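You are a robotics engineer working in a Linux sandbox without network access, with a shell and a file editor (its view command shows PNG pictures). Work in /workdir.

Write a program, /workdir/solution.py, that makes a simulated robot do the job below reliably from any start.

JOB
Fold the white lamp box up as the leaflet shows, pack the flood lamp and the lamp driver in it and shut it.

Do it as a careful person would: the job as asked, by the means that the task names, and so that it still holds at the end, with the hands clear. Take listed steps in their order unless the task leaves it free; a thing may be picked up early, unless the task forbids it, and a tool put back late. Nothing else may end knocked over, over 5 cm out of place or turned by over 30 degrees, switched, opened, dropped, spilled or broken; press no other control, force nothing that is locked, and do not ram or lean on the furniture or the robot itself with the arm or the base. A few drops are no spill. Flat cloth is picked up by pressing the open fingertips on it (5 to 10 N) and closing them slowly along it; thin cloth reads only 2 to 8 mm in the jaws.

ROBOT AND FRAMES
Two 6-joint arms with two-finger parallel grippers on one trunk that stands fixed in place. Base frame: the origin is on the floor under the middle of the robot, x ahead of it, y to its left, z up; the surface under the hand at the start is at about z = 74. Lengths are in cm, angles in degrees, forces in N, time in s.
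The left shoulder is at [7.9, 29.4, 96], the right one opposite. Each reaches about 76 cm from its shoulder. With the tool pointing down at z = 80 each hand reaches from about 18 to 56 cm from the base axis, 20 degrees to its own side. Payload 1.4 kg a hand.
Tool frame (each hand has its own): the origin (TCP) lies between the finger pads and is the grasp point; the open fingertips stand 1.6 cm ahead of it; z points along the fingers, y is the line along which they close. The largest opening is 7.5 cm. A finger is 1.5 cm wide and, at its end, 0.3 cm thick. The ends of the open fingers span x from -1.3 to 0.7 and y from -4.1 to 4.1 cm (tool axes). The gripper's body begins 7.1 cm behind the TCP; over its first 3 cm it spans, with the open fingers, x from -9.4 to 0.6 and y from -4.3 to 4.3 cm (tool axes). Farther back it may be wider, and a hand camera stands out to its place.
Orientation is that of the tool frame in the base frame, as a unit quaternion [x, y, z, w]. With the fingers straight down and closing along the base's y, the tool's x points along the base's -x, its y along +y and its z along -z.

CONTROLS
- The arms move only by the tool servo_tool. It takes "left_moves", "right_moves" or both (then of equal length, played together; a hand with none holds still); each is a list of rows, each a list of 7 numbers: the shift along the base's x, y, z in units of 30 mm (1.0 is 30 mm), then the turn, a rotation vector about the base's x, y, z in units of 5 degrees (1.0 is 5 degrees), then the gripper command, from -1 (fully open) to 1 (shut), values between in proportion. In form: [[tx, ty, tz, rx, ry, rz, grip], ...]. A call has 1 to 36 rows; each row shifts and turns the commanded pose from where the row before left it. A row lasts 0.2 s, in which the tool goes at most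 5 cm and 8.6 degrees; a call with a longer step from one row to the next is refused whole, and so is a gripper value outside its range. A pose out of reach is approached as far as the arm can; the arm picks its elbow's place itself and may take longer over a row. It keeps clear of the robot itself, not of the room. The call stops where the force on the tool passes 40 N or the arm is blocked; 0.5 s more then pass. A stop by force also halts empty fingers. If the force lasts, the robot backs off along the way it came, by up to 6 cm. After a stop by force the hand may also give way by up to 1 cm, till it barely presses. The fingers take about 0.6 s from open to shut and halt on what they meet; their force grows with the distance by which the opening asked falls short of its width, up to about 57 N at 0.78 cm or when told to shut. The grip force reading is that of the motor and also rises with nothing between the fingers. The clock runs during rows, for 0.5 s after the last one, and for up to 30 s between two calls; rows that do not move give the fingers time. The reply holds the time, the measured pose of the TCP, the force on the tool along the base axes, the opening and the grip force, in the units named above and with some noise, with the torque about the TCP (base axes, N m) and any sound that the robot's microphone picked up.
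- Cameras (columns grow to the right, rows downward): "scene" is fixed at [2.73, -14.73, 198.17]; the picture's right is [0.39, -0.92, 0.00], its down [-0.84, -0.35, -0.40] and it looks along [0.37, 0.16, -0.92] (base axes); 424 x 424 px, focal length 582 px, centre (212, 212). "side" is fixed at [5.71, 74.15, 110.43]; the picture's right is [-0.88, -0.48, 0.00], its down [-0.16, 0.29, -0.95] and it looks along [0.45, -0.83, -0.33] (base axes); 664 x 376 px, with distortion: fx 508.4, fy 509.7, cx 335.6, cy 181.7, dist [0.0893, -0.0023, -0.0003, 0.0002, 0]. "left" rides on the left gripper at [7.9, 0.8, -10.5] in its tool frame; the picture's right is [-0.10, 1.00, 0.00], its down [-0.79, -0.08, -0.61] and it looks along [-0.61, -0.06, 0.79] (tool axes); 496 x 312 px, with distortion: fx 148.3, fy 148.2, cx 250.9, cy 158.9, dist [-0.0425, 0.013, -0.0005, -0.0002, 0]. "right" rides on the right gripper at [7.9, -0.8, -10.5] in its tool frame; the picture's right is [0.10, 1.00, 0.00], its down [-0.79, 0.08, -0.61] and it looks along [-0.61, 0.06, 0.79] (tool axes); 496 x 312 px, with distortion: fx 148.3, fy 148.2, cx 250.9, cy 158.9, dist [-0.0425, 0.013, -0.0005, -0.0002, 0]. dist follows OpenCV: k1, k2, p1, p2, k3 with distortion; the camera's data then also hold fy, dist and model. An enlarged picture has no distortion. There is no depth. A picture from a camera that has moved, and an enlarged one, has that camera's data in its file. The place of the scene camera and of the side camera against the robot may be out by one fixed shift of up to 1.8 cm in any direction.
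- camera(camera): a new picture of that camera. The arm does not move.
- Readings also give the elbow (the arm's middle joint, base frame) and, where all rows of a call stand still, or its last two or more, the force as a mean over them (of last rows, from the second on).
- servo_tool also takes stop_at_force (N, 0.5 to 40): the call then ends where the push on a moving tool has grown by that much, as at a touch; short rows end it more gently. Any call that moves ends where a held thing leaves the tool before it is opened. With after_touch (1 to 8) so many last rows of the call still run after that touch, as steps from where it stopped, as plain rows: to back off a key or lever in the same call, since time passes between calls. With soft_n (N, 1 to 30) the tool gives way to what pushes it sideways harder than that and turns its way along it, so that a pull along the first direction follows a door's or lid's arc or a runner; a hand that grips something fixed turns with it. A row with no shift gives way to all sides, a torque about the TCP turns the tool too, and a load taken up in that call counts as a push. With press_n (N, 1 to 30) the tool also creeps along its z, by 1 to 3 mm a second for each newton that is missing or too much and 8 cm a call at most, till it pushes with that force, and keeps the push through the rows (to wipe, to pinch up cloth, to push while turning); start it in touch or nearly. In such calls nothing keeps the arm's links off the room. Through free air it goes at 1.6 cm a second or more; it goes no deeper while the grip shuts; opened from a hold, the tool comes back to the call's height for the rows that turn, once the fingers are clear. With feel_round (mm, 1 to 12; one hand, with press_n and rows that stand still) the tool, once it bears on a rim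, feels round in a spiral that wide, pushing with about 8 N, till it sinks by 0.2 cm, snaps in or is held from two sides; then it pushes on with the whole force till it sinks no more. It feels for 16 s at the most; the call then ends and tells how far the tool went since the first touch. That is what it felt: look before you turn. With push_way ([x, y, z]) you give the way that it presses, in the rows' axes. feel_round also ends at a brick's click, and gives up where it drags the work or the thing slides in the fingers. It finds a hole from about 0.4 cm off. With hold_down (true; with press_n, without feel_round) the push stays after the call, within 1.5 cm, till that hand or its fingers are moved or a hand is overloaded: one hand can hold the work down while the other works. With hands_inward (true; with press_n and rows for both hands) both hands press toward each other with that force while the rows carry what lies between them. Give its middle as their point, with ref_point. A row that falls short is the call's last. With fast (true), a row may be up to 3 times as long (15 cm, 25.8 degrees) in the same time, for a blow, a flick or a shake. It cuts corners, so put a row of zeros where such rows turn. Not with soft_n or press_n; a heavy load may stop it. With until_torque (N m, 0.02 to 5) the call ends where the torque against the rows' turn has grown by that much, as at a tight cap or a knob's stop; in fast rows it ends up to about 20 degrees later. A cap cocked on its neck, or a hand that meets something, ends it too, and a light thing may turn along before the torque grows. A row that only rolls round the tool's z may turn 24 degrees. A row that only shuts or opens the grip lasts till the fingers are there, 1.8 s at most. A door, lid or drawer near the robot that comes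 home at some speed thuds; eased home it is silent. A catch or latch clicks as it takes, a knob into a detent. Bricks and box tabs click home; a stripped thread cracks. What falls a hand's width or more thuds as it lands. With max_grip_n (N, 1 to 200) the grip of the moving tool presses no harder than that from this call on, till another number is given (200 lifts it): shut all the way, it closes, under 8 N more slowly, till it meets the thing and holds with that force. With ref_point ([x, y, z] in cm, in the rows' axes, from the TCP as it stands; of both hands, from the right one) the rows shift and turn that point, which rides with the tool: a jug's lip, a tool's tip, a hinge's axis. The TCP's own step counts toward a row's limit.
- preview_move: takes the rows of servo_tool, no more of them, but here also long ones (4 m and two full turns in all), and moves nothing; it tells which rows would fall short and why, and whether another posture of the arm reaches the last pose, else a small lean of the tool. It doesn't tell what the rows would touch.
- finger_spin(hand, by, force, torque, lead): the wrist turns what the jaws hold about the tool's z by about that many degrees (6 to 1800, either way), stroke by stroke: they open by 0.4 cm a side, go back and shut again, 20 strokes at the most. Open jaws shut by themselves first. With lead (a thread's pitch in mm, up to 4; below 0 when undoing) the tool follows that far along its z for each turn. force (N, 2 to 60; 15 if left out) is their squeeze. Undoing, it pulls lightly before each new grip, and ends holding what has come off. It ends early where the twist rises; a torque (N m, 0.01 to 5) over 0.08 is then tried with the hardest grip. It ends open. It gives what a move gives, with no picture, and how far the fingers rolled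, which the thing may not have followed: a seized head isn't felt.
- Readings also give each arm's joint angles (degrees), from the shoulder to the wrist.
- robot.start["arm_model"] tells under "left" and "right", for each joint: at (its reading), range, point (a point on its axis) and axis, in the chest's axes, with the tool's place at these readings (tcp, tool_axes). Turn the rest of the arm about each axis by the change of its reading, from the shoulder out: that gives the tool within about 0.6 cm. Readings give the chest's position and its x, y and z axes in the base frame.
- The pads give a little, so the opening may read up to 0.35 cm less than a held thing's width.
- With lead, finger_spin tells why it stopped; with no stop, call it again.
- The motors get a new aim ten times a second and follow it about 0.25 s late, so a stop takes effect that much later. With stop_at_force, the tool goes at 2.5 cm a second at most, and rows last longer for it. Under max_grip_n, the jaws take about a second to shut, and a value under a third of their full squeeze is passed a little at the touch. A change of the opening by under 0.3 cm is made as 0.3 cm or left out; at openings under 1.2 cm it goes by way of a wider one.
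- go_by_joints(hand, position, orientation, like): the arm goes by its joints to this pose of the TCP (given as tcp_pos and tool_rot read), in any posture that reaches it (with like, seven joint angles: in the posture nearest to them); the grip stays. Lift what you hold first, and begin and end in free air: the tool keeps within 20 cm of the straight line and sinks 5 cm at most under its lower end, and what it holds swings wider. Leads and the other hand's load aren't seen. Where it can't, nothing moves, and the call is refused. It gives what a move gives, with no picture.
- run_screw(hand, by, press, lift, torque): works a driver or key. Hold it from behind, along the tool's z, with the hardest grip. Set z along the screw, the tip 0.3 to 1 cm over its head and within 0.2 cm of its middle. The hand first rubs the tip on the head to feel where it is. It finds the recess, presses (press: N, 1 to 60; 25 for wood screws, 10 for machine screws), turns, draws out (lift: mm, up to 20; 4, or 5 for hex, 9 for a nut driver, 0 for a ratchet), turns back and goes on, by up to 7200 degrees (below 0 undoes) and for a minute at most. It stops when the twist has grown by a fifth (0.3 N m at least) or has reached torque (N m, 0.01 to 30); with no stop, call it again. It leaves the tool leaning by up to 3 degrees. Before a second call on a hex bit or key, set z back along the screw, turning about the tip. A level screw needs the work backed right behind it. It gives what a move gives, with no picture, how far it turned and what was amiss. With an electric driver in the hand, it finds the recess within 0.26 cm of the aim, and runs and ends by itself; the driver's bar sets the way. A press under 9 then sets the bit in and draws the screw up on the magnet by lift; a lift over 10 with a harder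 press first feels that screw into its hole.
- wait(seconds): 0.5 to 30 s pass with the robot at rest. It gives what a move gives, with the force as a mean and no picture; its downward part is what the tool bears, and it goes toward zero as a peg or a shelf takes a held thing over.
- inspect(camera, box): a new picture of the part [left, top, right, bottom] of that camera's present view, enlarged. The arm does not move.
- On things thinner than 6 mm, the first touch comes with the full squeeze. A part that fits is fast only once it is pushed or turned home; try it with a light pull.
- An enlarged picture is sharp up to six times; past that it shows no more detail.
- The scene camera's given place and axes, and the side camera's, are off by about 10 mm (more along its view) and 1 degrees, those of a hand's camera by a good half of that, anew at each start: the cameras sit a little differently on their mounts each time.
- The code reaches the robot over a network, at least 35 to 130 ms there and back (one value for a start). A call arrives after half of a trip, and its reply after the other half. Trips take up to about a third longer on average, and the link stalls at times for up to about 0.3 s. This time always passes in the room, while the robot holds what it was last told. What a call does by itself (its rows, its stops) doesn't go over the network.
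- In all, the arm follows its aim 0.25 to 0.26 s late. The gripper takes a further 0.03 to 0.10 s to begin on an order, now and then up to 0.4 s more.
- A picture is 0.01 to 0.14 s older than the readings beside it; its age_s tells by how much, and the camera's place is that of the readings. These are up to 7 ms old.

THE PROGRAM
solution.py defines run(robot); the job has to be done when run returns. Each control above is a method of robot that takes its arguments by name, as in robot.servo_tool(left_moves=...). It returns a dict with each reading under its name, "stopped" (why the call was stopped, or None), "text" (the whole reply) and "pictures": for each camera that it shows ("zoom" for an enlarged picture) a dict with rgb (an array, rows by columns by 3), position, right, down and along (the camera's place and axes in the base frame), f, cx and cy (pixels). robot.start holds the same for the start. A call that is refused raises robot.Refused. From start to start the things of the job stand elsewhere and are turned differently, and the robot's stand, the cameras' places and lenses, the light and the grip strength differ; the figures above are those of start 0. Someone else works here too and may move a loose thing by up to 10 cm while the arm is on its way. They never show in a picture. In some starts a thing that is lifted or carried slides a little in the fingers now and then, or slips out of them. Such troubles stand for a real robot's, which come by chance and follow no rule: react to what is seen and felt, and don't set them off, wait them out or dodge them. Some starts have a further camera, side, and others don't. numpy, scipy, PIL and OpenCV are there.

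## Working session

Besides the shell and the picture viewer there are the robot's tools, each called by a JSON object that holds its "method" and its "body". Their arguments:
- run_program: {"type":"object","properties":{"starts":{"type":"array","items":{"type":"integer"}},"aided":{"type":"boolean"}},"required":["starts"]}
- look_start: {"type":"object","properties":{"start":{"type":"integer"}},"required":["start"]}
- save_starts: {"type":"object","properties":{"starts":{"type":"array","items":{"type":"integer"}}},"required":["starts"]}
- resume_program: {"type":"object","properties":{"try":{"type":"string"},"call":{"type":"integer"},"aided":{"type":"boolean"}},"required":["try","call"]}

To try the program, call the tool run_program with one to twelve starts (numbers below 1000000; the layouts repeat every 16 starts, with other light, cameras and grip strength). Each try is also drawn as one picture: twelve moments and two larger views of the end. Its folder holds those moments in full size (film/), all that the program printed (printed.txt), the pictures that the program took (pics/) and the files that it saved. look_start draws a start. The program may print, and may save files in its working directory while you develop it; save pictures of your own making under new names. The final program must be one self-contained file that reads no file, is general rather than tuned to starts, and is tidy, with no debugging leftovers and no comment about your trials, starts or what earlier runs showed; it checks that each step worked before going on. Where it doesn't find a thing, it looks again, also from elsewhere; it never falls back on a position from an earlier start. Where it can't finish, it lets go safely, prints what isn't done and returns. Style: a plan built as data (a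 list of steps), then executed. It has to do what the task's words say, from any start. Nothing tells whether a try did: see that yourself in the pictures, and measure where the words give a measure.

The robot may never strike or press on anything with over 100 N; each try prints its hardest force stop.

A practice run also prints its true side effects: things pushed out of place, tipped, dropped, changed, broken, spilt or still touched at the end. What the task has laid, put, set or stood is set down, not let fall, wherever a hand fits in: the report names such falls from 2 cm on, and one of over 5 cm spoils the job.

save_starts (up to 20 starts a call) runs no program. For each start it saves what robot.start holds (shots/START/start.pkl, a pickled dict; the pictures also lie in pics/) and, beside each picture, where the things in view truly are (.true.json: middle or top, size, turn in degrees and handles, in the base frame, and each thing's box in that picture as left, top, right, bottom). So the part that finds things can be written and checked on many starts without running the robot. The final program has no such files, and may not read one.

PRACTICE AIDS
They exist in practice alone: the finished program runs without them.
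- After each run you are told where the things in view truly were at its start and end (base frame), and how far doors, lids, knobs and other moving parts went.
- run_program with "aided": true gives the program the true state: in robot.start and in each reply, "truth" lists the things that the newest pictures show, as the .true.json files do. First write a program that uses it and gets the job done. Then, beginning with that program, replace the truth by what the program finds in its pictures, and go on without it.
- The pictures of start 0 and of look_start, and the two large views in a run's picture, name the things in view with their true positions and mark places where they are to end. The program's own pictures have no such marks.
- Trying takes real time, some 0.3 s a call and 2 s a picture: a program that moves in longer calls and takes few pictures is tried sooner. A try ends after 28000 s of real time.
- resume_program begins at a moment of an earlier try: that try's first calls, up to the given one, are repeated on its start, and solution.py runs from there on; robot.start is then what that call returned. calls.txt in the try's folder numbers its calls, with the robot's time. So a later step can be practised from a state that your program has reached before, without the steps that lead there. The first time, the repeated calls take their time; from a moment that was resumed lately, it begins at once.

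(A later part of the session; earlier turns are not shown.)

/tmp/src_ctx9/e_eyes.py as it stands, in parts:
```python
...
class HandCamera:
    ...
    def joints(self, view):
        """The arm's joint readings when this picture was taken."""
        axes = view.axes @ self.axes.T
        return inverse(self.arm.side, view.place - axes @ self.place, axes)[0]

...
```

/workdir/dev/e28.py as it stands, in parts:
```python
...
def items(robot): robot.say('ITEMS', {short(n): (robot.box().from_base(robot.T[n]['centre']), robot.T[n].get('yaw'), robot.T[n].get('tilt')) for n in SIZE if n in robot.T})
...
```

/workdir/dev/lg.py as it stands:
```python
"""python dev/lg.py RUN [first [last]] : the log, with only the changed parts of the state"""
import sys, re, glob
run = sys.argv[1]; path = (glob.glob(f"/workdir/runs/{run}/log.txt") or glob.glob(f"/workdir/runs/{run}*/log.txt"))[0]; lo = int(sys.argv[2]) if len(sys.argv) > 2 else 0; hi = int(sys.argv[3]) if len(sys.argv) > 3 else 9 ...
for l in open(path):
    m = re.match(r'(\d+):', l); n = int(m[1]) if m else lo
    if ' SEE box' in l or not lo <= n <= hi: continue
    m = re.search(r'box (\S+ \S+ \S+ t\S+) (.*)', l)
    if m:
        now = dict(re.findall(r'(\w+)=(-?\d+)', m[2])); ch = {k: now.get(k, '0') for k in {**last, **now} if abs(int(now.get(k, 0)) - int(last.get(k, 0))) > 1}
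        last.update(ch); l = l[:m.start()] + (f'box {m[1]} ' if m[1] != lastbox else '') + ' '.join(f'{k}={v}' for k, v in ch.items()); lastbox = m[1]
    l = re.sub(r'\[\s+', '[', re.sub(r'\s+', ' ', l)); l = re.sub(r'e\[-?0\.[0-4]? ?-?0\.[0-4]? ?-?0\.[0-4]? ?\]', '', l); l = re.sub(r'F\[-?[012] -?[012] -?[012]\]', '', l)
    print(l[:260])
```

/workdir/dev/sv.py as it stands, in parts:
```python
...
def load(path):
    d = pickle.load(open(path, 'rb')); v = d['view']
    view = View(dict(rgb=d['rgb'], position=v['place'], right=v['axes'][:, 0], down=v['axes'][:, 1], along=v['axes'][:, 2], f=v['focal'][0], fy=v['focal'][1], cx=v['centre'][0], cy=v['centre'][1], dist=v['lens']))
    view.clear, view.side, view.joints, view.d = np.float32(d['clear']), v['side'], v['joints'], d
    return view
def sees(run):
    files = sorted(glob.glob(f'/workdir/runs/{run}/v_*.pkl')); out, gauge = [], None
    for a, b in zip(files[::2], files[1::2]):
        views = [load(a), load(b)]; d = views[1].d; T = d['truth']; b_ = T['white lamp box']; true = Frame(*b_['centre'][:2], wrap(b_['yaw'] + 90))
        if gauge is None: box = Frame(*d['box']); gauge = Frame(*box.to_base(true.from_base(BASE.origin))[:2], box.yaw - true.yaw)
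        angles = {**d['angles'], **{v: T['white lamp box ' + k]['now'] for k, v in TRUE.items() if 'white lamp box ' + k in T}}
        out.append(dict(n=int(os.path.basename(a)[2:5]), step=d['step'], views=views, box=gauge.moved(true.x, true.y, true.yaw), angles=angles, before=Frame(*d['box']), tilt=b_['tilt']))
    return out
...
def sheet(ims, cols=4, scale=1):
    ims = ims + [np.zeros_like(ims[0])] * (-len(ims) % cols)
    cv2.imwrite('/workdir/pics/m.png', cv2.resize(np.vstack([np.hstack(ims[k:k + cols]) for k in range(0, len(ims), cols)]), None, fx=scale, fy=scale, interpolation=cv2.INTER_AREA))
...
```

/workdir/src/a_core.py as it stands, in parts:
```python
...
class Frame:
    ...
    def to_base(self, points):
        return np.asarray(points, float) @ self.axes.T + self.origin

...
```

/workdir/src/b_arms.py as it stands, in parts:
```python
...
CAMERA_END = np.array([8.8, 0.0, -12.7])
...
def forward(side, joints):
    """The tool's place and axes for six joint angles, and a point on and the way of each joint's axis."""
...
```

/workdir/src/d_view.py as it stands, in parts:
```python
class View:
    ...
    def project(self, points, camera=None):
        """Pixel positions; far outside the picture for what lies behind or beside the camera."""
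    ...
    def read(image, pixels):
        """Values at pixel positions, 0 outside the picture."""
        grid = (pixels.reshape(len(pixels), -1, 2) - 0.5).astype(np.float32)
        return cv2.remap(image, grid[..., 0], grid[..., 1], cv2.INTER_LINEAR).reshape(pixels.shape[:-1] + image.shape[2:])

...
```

```bash
cd /workdir && python dev/lg.py 045_start4 15 80 | grep -v "^[0-9:s]* *$" | cut -c1-170 | sed -n '1p;13,52p'
```

```text
15:11s blank (48.6,-4.3,178.0) true (48.8,-4.7,178.0) edge 18.0 goal (34.0,-4.0,88.0) 8 {'fl': ('(42.1,22.5,54.0)', [42.3, 21.8, 75.2]), 'ld': ('(29.9,-38.4,110.7)', [29.
27:31s l[7.7 -14.8 0.7]e[-0.7 -0. -0.3] r[-6.8 15.1 0.5]e[-0.3 -0.2 -0.5] 
28:34s l[5.9 -12.2 -0.6]e[-0.3 -1.2 -0.6]F[-4 6 3] r[-6. 13.1 -0.3]F[6 -6 2] box 48.9 -5.4 177 t0 
29:42s l[2.9 -6.6 -0.6]e[-2.9 -2.3 -0.6]F[-1 -3 6] r[18.4 8.3 0.3]e[3.2 2.4 0.3] box 38.0 -0.8 122 t0 
30:44s l[1.9 -7.6 7.9]e[-0.1 -0. 0.5] r[19.2 9.3 8.3] 
31:46s l[11.8 -16.9 12.2] r[10.5 9.2 12.1]e[0.5 0. 0.1] 
33:46s DO 3 lay the flat box crosswise 
34:49s l[23.4 -9. 1.2]e[-0.5 0.2 0.2] r[-12.5 0.7 0.8]e[-0.7 -0.2 -0.2] 
35:52s l[17.9 -8.3 -0.1]e[2.4 -2.9 -0.1] r[-8.5 -0.8 -0.3]e[-0.5 2.3 -0.3]F[3 -1 0] box 37.5 0.6 124 t0 
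36:56s l[10.6 -12.6 -0.6]e[-0.2 -2.3 -0.6] r[-8.8 8.8 -0.3]e[1.3 1.8 -0.3]F[-1 -1 3] box 36.2 1.3 122 t0 
37:58s l[11.6 -14.2 7.4] r[-10.3 9.8 7.8] 
38:60s l[13.8 -5.9 12.2] r[-8.4 8. 11.9] 
40:60s DO 3 lay the flat box crosswise 
41:63s l[23.7 -8.6 0.9]e[-1. 0.2 -0.1] r[-12.5 0.7 0.5]e[-0.7 -0.2 -0.5] 
42:66s l[19.6 -8.1 -0.4]e[1.4 -1.6 -0.4]F[0 3 0] r[-11.4 -0.2 -0.3]e[0.6 -0.5 -0.3]F[3 -8 5] box 35.5 -0.4 126 t0 
43:70s l[9.1 -13. -0.8]e[-0.8 -1.4 -0.8] r[-11.5 7.3 -0.1]e[2.2 2.3 -0.1] box 33.2 -0.8 121 t0 
44:72s l[10.2 -14.4 7.4] r[-12.9 8.2 8. ] 
45:74s l[11.2 -6.4 12.1] r[-11.1 7.4 11.9] 
47:74s DO 3 lay the flat box crosswise 
48:77s l[23.6 -9. 1. ]e[-0.7 0.4 -0. ] r[-12.9 0.5 0.5]e[-0.3 -0.4 -0.5] 
49:80s l[18.2 -8.3 -0.2]e[2.2 -2.7 -0.2] r[-8.3 -1.3 -0.2]e[-0.2 2.7 -0.2] box 32.0 1.4 123 t0 
50:86s l[8.3 -16.4 -0.6]e[-0. -2.6 -0.6]F[0 -2 4] r[-10.9 4. -0.2]e[1.4 2.4 -0.2] box 31.9 1.7 123 t0 
51:88s l[9.1 -17.7 7.4] r[-12.1 4.6 7.7]e[0.5 0.3 -0.1] box 31.9 1.7 124 t0 
52:89s l[11.4 -9.8 12.2] r[-10.9 3.5 12. ] 
54:89s DO 3 lay the flat box crosswise 
55:92s l[23.3 -8.6 1.1]e[-0.8 -0. 0.1] r[-12.6 0.5 0.7] 
56:96s l[18.4 -8.3 -0.1]e[2.2 -2.4 -0.1] r[-8.6 -1.3 -0.3]e[-0.1 2.5 -0.3]F[-1 -4 4] box 30.9 3.6 126 t0 
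57:101s l[5. -16.4 -0.6]e[-0.1 -2.3 -0.6] r[-13.9 4.1 -0.1]e[2.1 2.7 -0.1] box 30.8 3.7 126 t0 
58:104s l[5.9 -17.9 7.6] r[-15.1 4.9 8. ] box 30.7 3.8 127 t0 
59:105s l[8.1 -9.6 12. ] r[-13.9 4.4 12. ] 
61:105s DO 3 lay the flat box crosswise 
62:109s l[23.7 -8.6 1.3]e[-1. 0.1 0.3] r[-12.6 0.5 0.7]e[-0.5 -0.2 -0.3] 
63:112s l[18.9 -8.3 0.2]e[2. -1.9 0.2] r[-8.8 -1.1 -0.2]e[-0.3 2.2 -0.2]F[1 -3 4] box 29.7 5.5 128 t0 
64:118s l[2.2 -16.2 -0.7]e[-0.5 -1.9 -0.7]F[2 -1 4] r[-16. 5.4 -0.1]e[1.9 2.7 -0.1] box 29.7 5.5 129 t0 
65:120s l[3. -17.8 7.5] r[-17.2 6.2 8. ] 
66:122s l[5.1 -10. 12.2] r[-16. 5.4 12.2] 
68:122s DO 3 lay the flat box crosswise 
69:126s l[23.2 -9. 1.2] r[-12.5 0.5 0.5]e[-0.5 -0.1 -0.5] 
70:129s l[21. -9.1 -0.3]e[1.4 0.3 -0.3]F[-1 6 7] r[-10.2 -0.8 -0.2]e[0.3 0.9 -0.2]F[2 -8 4] box 29.5 5.7 129 t0 
71:136s l[-0.5 -18.8 -0.8]e[1.7 -0.6 -0.8]F[2 1 5] r[-18.6 7.7 -0.2]e[1.2 0.8 -0.2]F[0 -4 0] box 34.1 -3.2 95 t0 
72:138s l[0.3 -20.5 7.6] r[-19.8 8.8 7.9] 
```

```bash
cd /workdir && cat > /tmp/z.py <<'EOF'
import glob, pickle, re
for f in sorted(glob.glob('/workdir/src/*.py')): exec(open(f).read())
for s in (1, 2, 4, 7, 14):
    out = {'l': [], 'r': []}; step = 0; L = {}
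    for l in open(f'runs/045_start{s}/log.txt'):
        m = re.search(r' DO (\d+)', l)
        if m: step = int(m[1])
        for h, p, F in re.findall(r'([lr])\[([^\]]*)\]e\[[^\]]*\]F\[([^\]]*)\]', l):
            z = float(p.split()[2])
            if z < .45 and step > 2: out[h].append(f'{step}:{z:.1f}/{F.split()[2]}')
    print(s); [print('  ', h, *v) for h, v in out.items()]
EOF
python /tmp/z.py
```

```text
1
   l 3:0.4/0 3:0.1/6 3:0.0/1 3:-0.1/5 3:-0.1/3 4:-0.1/7 6:-0.1/14 11:0.0/13 13:0.0/14 18:0.1/15 21:-0.1/8
   r 3:-0.3/3 3:-0.3/5 3:-0.3/6 3:-0.2/4 4:-0.2/15 6:-0.3/5 9:-0.0/14 15:-0.3/5 21:0.0/14 24:0.0/15
2
   l 3:-0.3/3 3:-0.2/2 4:-0.3/5 6:-0.2/12 11:-0.1/12 13:-0.1/12 18:-0.1/14 21:-0.3/8
   r 3:-0.3/4 3:-0.3/6 4:-0.3/14 6:-0.3/6 9:-0.1/15 15:-0.3/4 21:-0.1/13
4
   l 3:-0.6/3 3:-0.6/6 3:-0.1/0 3:-0.6/2 3:-0.4/0 3:-0.8/1 3:-0.2/-1 3:-0.6/4 3:-0.1/0 3:-0.6/2 3:0.2/0 3:-0.7/4 3:-0.3/7 3:-0.8/5 4:-0.5/1 4:-0.5/3 6:-0.7/10 11:-0.6/11 13:-0.5/9 21:-0.6/3 21:-0.7/2
   r 3:-0.3/2 3:0.3/0 3:-0.3/0 3:-0.3/3 3:-0.3/5 3:-0.1/0 3:-0.2/0 3:-0.2/2 3:-0.3/4 3:-0.1/1 3:-0.2/4 3:-0.1/-1 3:-0.2/4 3:-0.2/0 4:-0.2/14 6:-0.3/6 9:-0.0/11 15:-0.4/4 21:-0.0/14
7
   l 3:-0.3/5 3:-0.0/1 3:-0.4/3 3:-0.2/2 4:-0.5/14 6:-0.4/4 11:-0.3/12 13:-0.3/9 18:-0.4/16
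   r 3:-0.1/3 3:-0.1/5 3:-0.0/2 3:-0.2/6 4:-0.1/4 4:-0.1/5 6:0.0/14 9:0.1/13 15:-0.2/6
14
   l 3:-0.5/2 3:-0.6/2 4:-0.4/13 6:-0.4/4 11:-0.2/11 13:-0.2/12 18:-0.2/16 21:0.4/1 21:-0.6/5
   r 3:-0.2/4 3:-0.2/3 4:-0.2/6 6:-0.1/14 9:0.0/12 15:-0.1/6 21:0.1/16 24:0.1/15
```

```bash
cd /workdir && cat > /tmp/q.py <<'EOF'
exec(open('/workdir/dev/sv.py').read().split("if __name__")[0])
ims = []
for run in ('045_start1', '045_start4', '045_start14'):
    for s in sees(run):
        if s['step'] in (24, 25, 26):
            for v in s['views']:
                c = v.project(s['box'].to_base([0, 0, 4])).astype(int).clip([60, 45], [436, 267]); ims.append(cv2.resize(v.rgb[c[1] - 45:c[1] + 45, c[0] - 60:c[0] + 60, ::-1].astype(np.uint8), None, fx=2.2, fy=2.2, interpolation=cv2.INTER_CUBIC))
sheet(ims, 6)
EOF
python /tmp/q.py
```

```text
(no output)
```

View /workdir/pics/m.png

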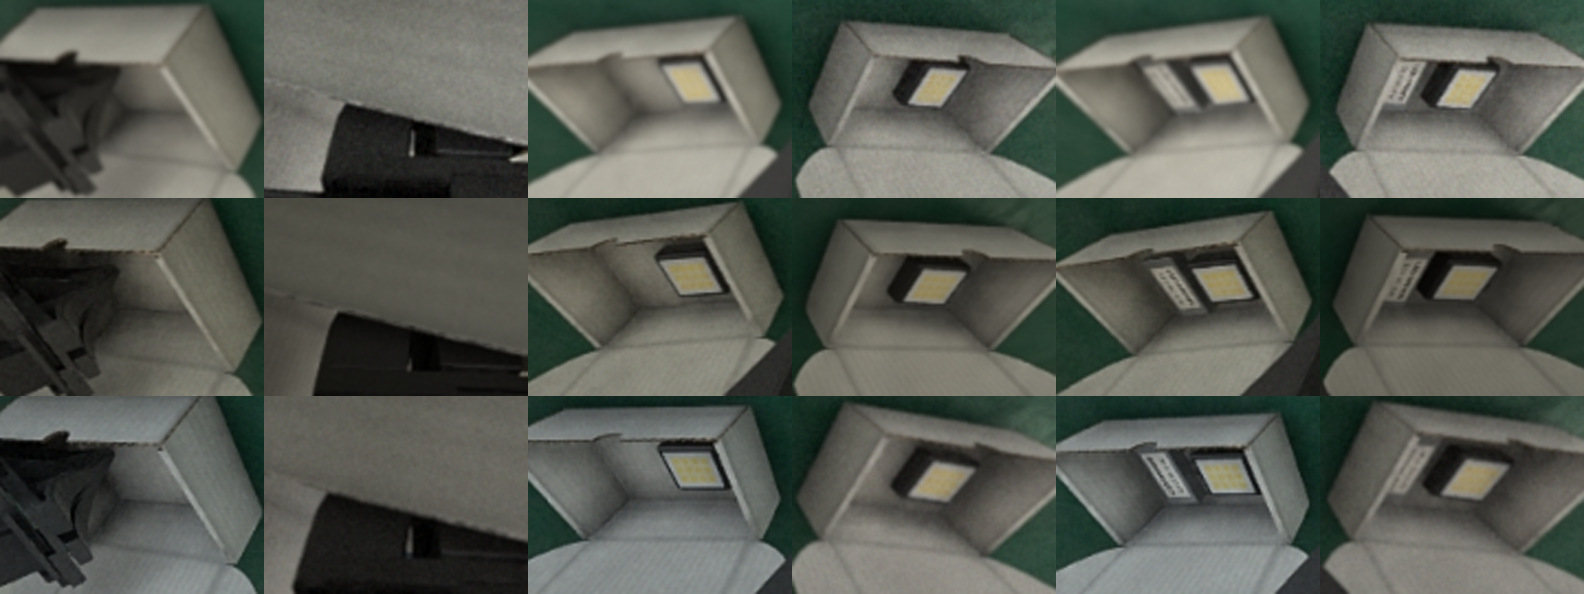

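```bash
cd /workdir && cat > /tmp/j5.py <<'EOF'
import glob, pickle
for f in sorted(glob.glob('/workdir/src/*.py')): exec(open(f).read())
np.set_printoptions(precision=1, suppress=True, linewidth=220)
for s, ns in ((7, (164, 165)), (14, range(150, 185)), (1, range(145, 170)), (2, range(135, 160))):
    f = open(f'runs/045_start{s}/joints.pkl', 'rb'); T = [l for l in open(f'runs/045_start{s}/log.txt') if 'out of reach' in l]; print(s, [t[:12] + t[-45:-1] for t in T])
    while True:
        try: n, side, wanted, lead, joints, push, force, ok, gap = pickle.load(f)
        except EOFError: break
        if push[2] < -20 and abs(push[1]) > 4:
            place, axes, pts, _ = forward(side, wanted + lead); print('  ', n, side, wanted + lead, 'cam', place + axes @ CAMERA_END, 'wrist', pts[4], 'cuff', pts[3], force)
EOF
python /tmp/j5.py
```

```text
7 ["165:315s   Tbot's body; short by 1.3 cm and 3.0 degrees)"]
   165 -1 [ 17.6  43.9 154.3 -50.2  63.6  56.4] cam [ 17.1 -14.3  80.9] wrist [ 27.2 -23.3  83.6] cuff [ 23.5 -24.5  89.9] [ 2.7 -0.1 18.1]
14 ["152:279s   Tbot's body; short by 1.2 cm and 3.0 degrees)"]
   152 -1 [ 17.7  43.9 153.2 -48.2  61.7  55.8] cam [ 17.2 -14.4  81.1] wrist [ 27.6 -23.1  83.5] cuff [ 23.9 -24.3  89.8] [ 1.9  0.4 15.9]
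   191 1 [ 13.5  42.1 146.9 -42.6  49.9  47.8] cam [19.9 16.4 82.1] wrist [31.2 24.  84.3] cuff [27.2 24.9 90.5] [ 2.4 -0.1 19.7]
1 []
   148 -1 [ 15.4  44.  147.  -42.8  54.5  49.8] cam [ 19.5 -15.4  81.3] wrist [ 30.5 -23.2  83.5] cuff [ 26.8 -24.3  89.8] [ 2.3 -0.7 19.4]
   186 1 [ 15.3  44.  148.6 -43.2  57.4  54.3] cam [19.2 14.9 81.6] wrist [29.7 23.5 83.4] cuff [26.1 24.5 89.8] [ 2.5  0.1 20.5]
2 []
   141 -1 [ 15.7  43.6 147.6 -43.8  55.   48.7] cam [ 19.2 -15.5  81.1] wrist [ 30.3 -23.1  83.7] cuff [ 26.5 -24.2  89.9] [ 3.   1.1 19.1]
   178 1 [ 14.6  43.  150.3 -46.1  55.   49.3] cam [18.5 16.  81.3] wrist [29.4 23.9 83.9] cuff [25.5 24.9 90.1] [ 1.5 -0.4 20.4]
```

```bash
cd /workdir && wc -l src/*.py dev/*.py | tail -80 && cat src/a_core.py src/b_arms.py
```

```text
    94 src/a_core.py
   173 src/b_arms.py
    85 src/c_model.py
   117 src/d_view.py
    55 src/d_witems.py
   115 src/e_eyes.py
   191 src/e_track.py
   101 src/f_job.py
    94 src/f_kblank.py
   127 src/f_litems.py
   247 src/g_fold.py
   101 src/h_shut.py
    51 src/z_run.py
    21 dev/base.py
     6 dev/build.py
    22 dev/clr.py
    66 dev/ctl.py
    34 dev/e1.py
    21 dev/e10.py
    12 dev/e11.py
    25 dev/e12.py
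    31 dev/e13.py
    33 dev/e14.py
    31 dev/e15.py
     6 dev/e16.py
    12 dev/e17.py
     7 dev/e18.py
    18 dev/e19.py
    18 dev/e2.py
    16 dev/e20.py
    12 dev/e21.py
    11 dev/e22.py
     8 dev/e23.py
    16 dev/e24.py
    11 dev/e25.py
    11 dev/e26.py
    10 dev/e27.py
    17 dev/e28.py
     6 dev/e29.py
    25 dev/e3.py
     5 dev/e30.py
    27 dev/e31.py
    13 dev/e4.py
    23 dev/e5.py
    27 dev/e6.py
    26 dev/e7.py
    26 dev/e8.py
    25 dev/e9.py
    42 dev/h.py
    22 dev/kin.py
    12 dev/lg.py
    15 dev/mont.py
    44 dev/pnp.py
   162 dev/rep.py
    29 dev/replay.py
    27 dev/rp.py
    21 dev/steps.py
     4 dev/sub.py
    37 dev/sv.py
    35 dev/tk.py
    13 dev/tk_algo.py
    89 dev/tools.py
    25 dev/top.py
    12 dev/vw.py
  2818 total
"""Fold a roll-end mailer box, pack the flood lamp and the lamp driver in it and shut it.

Lengths are in cm and angles in degrees. The box frame has its origin under the middle of the box's
floor, x toward the lid, y toward the left side wall and z up. Hand poses are written for the left
hand and are mirrored for the right one.
"""
import re
from contextlib import suppress
from functools import partial
from itertools import permutations
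from typing import Callable, NamedTuple

import cv2
import numpy as np
from scipy.optimize import least_squares
from scipy.spatial.transform import Rotation

TABLE = 74.0
LEFT, RIGHT = 1, -1
NAME = {LEFT: 'left', RIGHT: 'right'}
DOWN = np.diag([-1.0, 1.0, -1.0])
TIP = np.array([0.05, 0.0, 1.6])
WIDEST = 7.5


class Trouble(Exception):
    """A step cannot be done."""


def vec(*values):
    return np.array(values, float)


def turn(x=0.0, y=0.0, z=0.0):
    """The rotation matrix of a rotation vector in degrees."""
    return Rotation.from_rotvec([x, y, z], degrees=True).as_matrix()


def turn_of(matrix):
    return Rotation.from_matrix(matrix).as_rotvec(degrees=True)


def cos(angle):
    return np.cos(np.radians(angle))


def sin(angle):
    return np.sin(np.radians(angle))


def wrap(angle, period=360.0):
    return (angle + period / 2) % period - period / 2


def corners(xs, ys, zs):
    return np.array([(x, y, z) for x in xs for y in ys for z in zs], float)


class Pose(NamedTuple):
    """Where the fingertips are, how the hand is turned and opened, and the force with which it pushes."""
    tip: np.ndarray
    axes: np.ndarray
    gap: float = 0.0
    push: np.ndarray = np.zeros(3)

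    def toward(self, other, share):
        axes = turn(*turn_of(other.axes @ self.axes.T) * share) @ self.axes
        return Pose(self.tip + (other.tip - self.tip) * share, axes, self.gap + (other.gap - self.gap) * share,
                    self.push + (other.push - self.push) * share)


class Frame:
    """A place and a heading on the table."""

    def __init__(self, x=0.0, y=0.0, yaw=0.0):
        self.x, self.y, self.yaw = float(x), float(y), float(yaw)
        self.origin, self.axes = vec(x, y, TABLE), turn(z=yaw)

    def to_base(self, points):
        return np.asarray(points, float) @ self.axes.T + self.origin

    def from_base(self, points):
        return (np.asarray(points, float) - self.origin) @ self.axes

    def moved(self, x, y, yaw=0.0):
        """The frame that lies at this place and heading within this one."""
        return Frame(*self.to_base([x, y, 0])[:2], self.yaw + yaw)

    def pose(self, side, x, y, z, yaw=0.0, ahead=0.0, out=0.0, gap=0.0, push=(0, 0, 0)):
        """Fingertips at (x, y, z); the hand is turned by yaw and then leans ahead (+x) and out (+y)."""
        axes = self.axes @ turn(-side * out, ahead) @ turn(z=side * yaw) @ DOWN
        return Pose(self.to_base([x, side * y, z]), axes, gap, self.axes @ (vec(1, side, 1) * push))


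FLANGE = np.array([4.36, 0.0, 16.64])
CAMERA_END = np.array([8.8, 0.0, -12.7])
UPPER_ARM, FOREARM, WRIST_LINK, FOREARM_BEND = 26.4, 25.22, 7.4, 13.76
JOINT_RANGE = np.array([[-148, 173], [-88, 118], [2, 175], [-88, 88], [2, 178], [-118, 118]])
STIFFNESS = np.array([80.0, 80.0, 80.0, 10.0, 10.0, 10.0])
FRICTION, LOAD_FRICTION = np.array([0.28, 0.12, 0.2, 0.8, 0.72, 0.72]), 0.18
SAG = np.array([0.0, 0.03, 0.05, 0.0, 0.0, 0.0])
SOFTNESS = np.array([0.2, 0.2, 0.13])


def forward(side, joints):
    """The tool's place and axes for six joint angles, and a point on and the way of each joint's axis."""
    swing = turn(z=-side * joints[0])
    base = vec(6, 30 * side, 96)
    shoulder = base + swing @ vec(2, 0, 0)
    elbow = shoulder + swing @ turn(y=joints[1])[:, 2] * UPPER_ARM
    cuff = elbow + swing @ turn(y=joints[1] + joints[2] - FOREARM_BEND)[:, 2] * FOREARM
    link = swing @ turn(y=sum(joints[1:4]))
    wrist = cuff + link[:, 2] * WRIST_LINK
    axes = link @ turn(x=side * (90 - joints[4])) @ turn(z=-side * joints[5])
    ways = [vec(0, 0, -side), swing[:, 1], swing[:, 1], swing[:, 1], -side * link[:, 0], -side * axes[:, 2]]
    return wrist + axes @ FLANGE, axes, np.array([base, shoulder, elbow, cuff, wrist, wrist]), np.array(ways)


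def inverse(side, place, axes):
    """The joint angles for a tool pose, and the margin in degrees by which the arm reaches it."""
    wrist = place - axes @ FLANGE - vec(6, 30 * side, 96)
    bearing = np.degrees(np.arctan2(wrist[1], wrist[0]))
    pitch, roll, spin = Rotation.from_matrix(turn(z=-bearing) @ axes).as_euler('YXZ', degrees=True)
    pitch %= 360
    far, high = np.hypot(*wrist[:2]) - 2 - WRIST_LINK * sin(pitch), wrist[2] - WRIST_LINK * cos(pitch)
    span = np.hypot(far, high)
    bend = np.degrees(np.arccos(np.clip((span ** 2 - UPPER_ARM ** 2 - FOREARM ** 2) / (2 * UPPER_ARM * FOREARM), -1, 1)))
    shoulder = np.degrees(np.arctan2(far, high) - np.arctan2(FOREARM * sin(bend), UPPER_ARM + FOREARM * cos(bend)))
    elbow = bend + FOREARM_BEND
    joints = vec(-side * bearing, shoulder, elbow, pitch - shoulder - elbow, 90 - side * roll, -side * spin)
    margin = min(np.min(joints - JOINT_RANGE[:, 0]), np.min(JOINT_RANGE[:, 1] - joints), 4 * (UPPER_ARM + FOREARM - span))
    return joints, margin


class Arm:
    """One soft arm. It turns a wanted pose into a command that allows for joint errors, friction and load."""

    def __init__(self, side, reading):
        self.side, self.name = side, NAME[side]
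        self.errors = np.zeros(6)
        self.note(reading)
        self.aim = self.pose()
        self.rest()

    def note(self, reading):
        self.place = vec(*reading[self.name + '_tcp_pos'])
        self.axes = Rotation.from_quat(reading[self.name + '_tool_rot']).as_matrix()
        self.joints = inverse(self.side, self.place, self.axes)[0]
        self.gap, self.force = reading[self.name + '_finger_gap'], vec(*reading[self.name + '_wrist_force'])

    def pose(self):
        place, axes = forward(self.side, self.joints + self.errors)[:2]
        return Pose(place + axes @ TIP, axes, self.gap)

    def rest(self):
        """After a stop the robot's command is the measured pose."""
        self.aim = self.pose()._replace(gap=self.aim.gap)
        self.command, self.wanted, self.lead, self.unsure = (self.place, self.axes), self.joints, np.zeros(6), False

    def fall_short(self):
        """After a row that was out of reach the command has fallen short as far as the hand has."""
        self.wanted = self.joints + self.wanted - self.joints_for(self.aim)[0]
        self.aim = self.pose()._replace(gap=self.aim.gap, push=self.aim.push)
        self.command, self.unsure = forward(self.side, self.wanted + self.lead)[:2], True

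    def correct(self, errors):
        """Takes over new joint errors, without moving."""
        place, axes = forward(self.side, self.joints_for(self.aim)[0] + errors)[:2]
        self.errors, self.aim = errors, self.aim._replace(tip=place + axes @ TIP, axes=axes)

    def joints_for(self, pose):
        joints, margin = inverse(self.side, pose.tip - pose.axes @ TIP, pose.axes)
        return joints - self.errors, margin

    def allows(self, pose):
        """Whether the arm reaches this pose with its wrist and its camera clear of the trunk and of its own upper arm."""
        joints, margin = self.joints_for(pose)
        place, axes, points, _ = forward(self.side, joints + self.give(joints, pose.push))
        camera, upper_arm = place + axes @ CAMERA_END, np.linspace(points[0], points[2], 8)
        return margin > 4 and points[4, 0] > 22.5 and (camera[0] > 18.5 or camera[2] > 89.5) \
            and np.linalg.norm(upper_arm - camera, axis=1).min() > 8

    def give(self, joints, push):
        """How far the joints give way when the fingertips push with this force."""
        place, axes, points, ways = forward(self.side, joints)
        return np.degrees(np.cross(ways, place + axes @ TIP - points) @ push / 100 / STIFFNESS)

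    def weight(self, joints):
        """How far the joints would give way to the arm's own weight."""
        place, axes, points, ways = forward(self.side, joints)
        masses = ((points[1:3].mean(axis=0), 1.3, 2), (points[2:4].mean(axis=0), 0.9, 3), (points[4], 0.7, 4), (place + axes @ vec(-3, 0, -9), 0.9, 6))
        torques = sum(np.cross(ways, middle - points)[:, 2] * -9.81 * mass * (np.arange(6) < joints_before) for middle, mass, joints_before in masses)
        return np.degrees(torques / 100 / STIFFNESS)

    def row(self, pose):
        joints = self.joints_for(pose)[0]
        give, weight = self.give(joints, pose.push), self.weight(joints)
        wanted, friction = joints + give - SAG * weight, FRICTION + LOAD_FRICTION * np.abs(weight - give)
        self.lead = np.clip(self.lead + 5 * (wanted - self.wanted), -friction, friction)
        place, axes = forward(self.side, wanted + self.lead)[:2]
        shift, rotation = place - self.command[0], turn_of(axes @ self.command[1].T)
        self.aim, self.wanted, self.command = pose, wanted, (place, axes)
        return [float(v) for v in (*shift / 3, *rotation / 5, np.clip(1 - 2 * pose.gap / WIDEST, -1, 1))]


class Arms(dict):
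    """Both arms, by side."""

    def __init__(self, robot):
        super().__init__({side: Arm(side, robot.start) for side in NAME})
        self.robot, self.reading, self.clicks = robot, robot.start, 0

    def call(self, control, **arguments):
        try:
            self.reading = getattr(self.robot, control)(**arguments)
        except self.robot.Refused as refusal:
            raise Trouble(f'the robot refused a move ({refusal})') from refusal
        for arm in self.values():
            arm.note(self.reading)
        self.clicks += self.reading['text'].count('click')
        return self.reading['text']

    def make_sure(self, arm):
        """In free air, a hand whose command is no longer known exactly is given it anew."""
        if arm.unsure and arm.aim.tip[2] > TABLE + 7.5 and not arm.aim.push.any() and arm.allows(arm.aim):
            place, axes = forward(arm.side, arm.wanted)[:2]
            with suppress(Trouble):
                self.call('go_by_joints', hand=arm.name, position=place.tolist(), like=np.insert(arm.wanted, 2, 0).tolist(),
                          orientation=Rotation.from_matrix(axes).as_quat().tolist())
                arm.command, arm.lead, arm.unsure = (place, axes), np.zeros(6), False

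    def move(self, ways, step=3.5, swing=7.0, carrying=False, **options):
        """ways: for each side a list of poses. The hands pass their n-th poses together.

        Card that slides out from between the fingers ends the move only if something is being carried.
        """
        for side in ways:
            self.make_sure(self[side])
        paths = {side: [self[side].aim] for side in ways}
        for k in range(max(map(len, ways.values()))):
            legs = {side: (paths[side][-1], way[min(k, len(way) - 1)]) for side, way in ways.items()}
            count = int(np.ceil(max(max(np.linalg.norm(b.tip - a.tip + (b.push - a.push) * SOFTNESS) / step,
                                        np.linalg.norm(turn_of(b.axes @ a.axes.T)) / swing, 0.1) for a, b in legs.values())))
            for side, (a, b) in legs.items():
                paths[side] += [a.toward(b, n / count) for n in range(1, count + 1)]
        first = 1
        while first < len(next(iter(paths.values()))):
            rows = {NAME[side] + '_moves': [self[side].row(pose) for pose in path[first:first + 36]] for side, path in paths.items()}
            every = np.array(sum(rows.values(), []))
            long_rows = np.linalg.norm(every[:, :3], axis=1).max() > 1.65 or np.linalg.norm(every[:, 3:6], axis=1).max() > 1.7
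            text = self.call('servo_tool', **rows, **options, **({'fast': True} if long_rows else {}))
            if not self.reading['stopped']:
                for side in ways:
                    if f'{NAME[side]} hand out of reach' in text:
                        self[side].fall_short()
                first += 36
                continue
            holds = {side: [arm.aim] for side, arm in self.items() if side not in ways and arm.aim.push.any()}
            for arm in self.values():
                arm.rest()
            if holds:
                self.move(holds, step=1.0)
            slipped = re.search(r'row (\d+).*left the tool', text)
            if carrying or not slipped:
                return False
            first += int(slipped[1])
        return True
```

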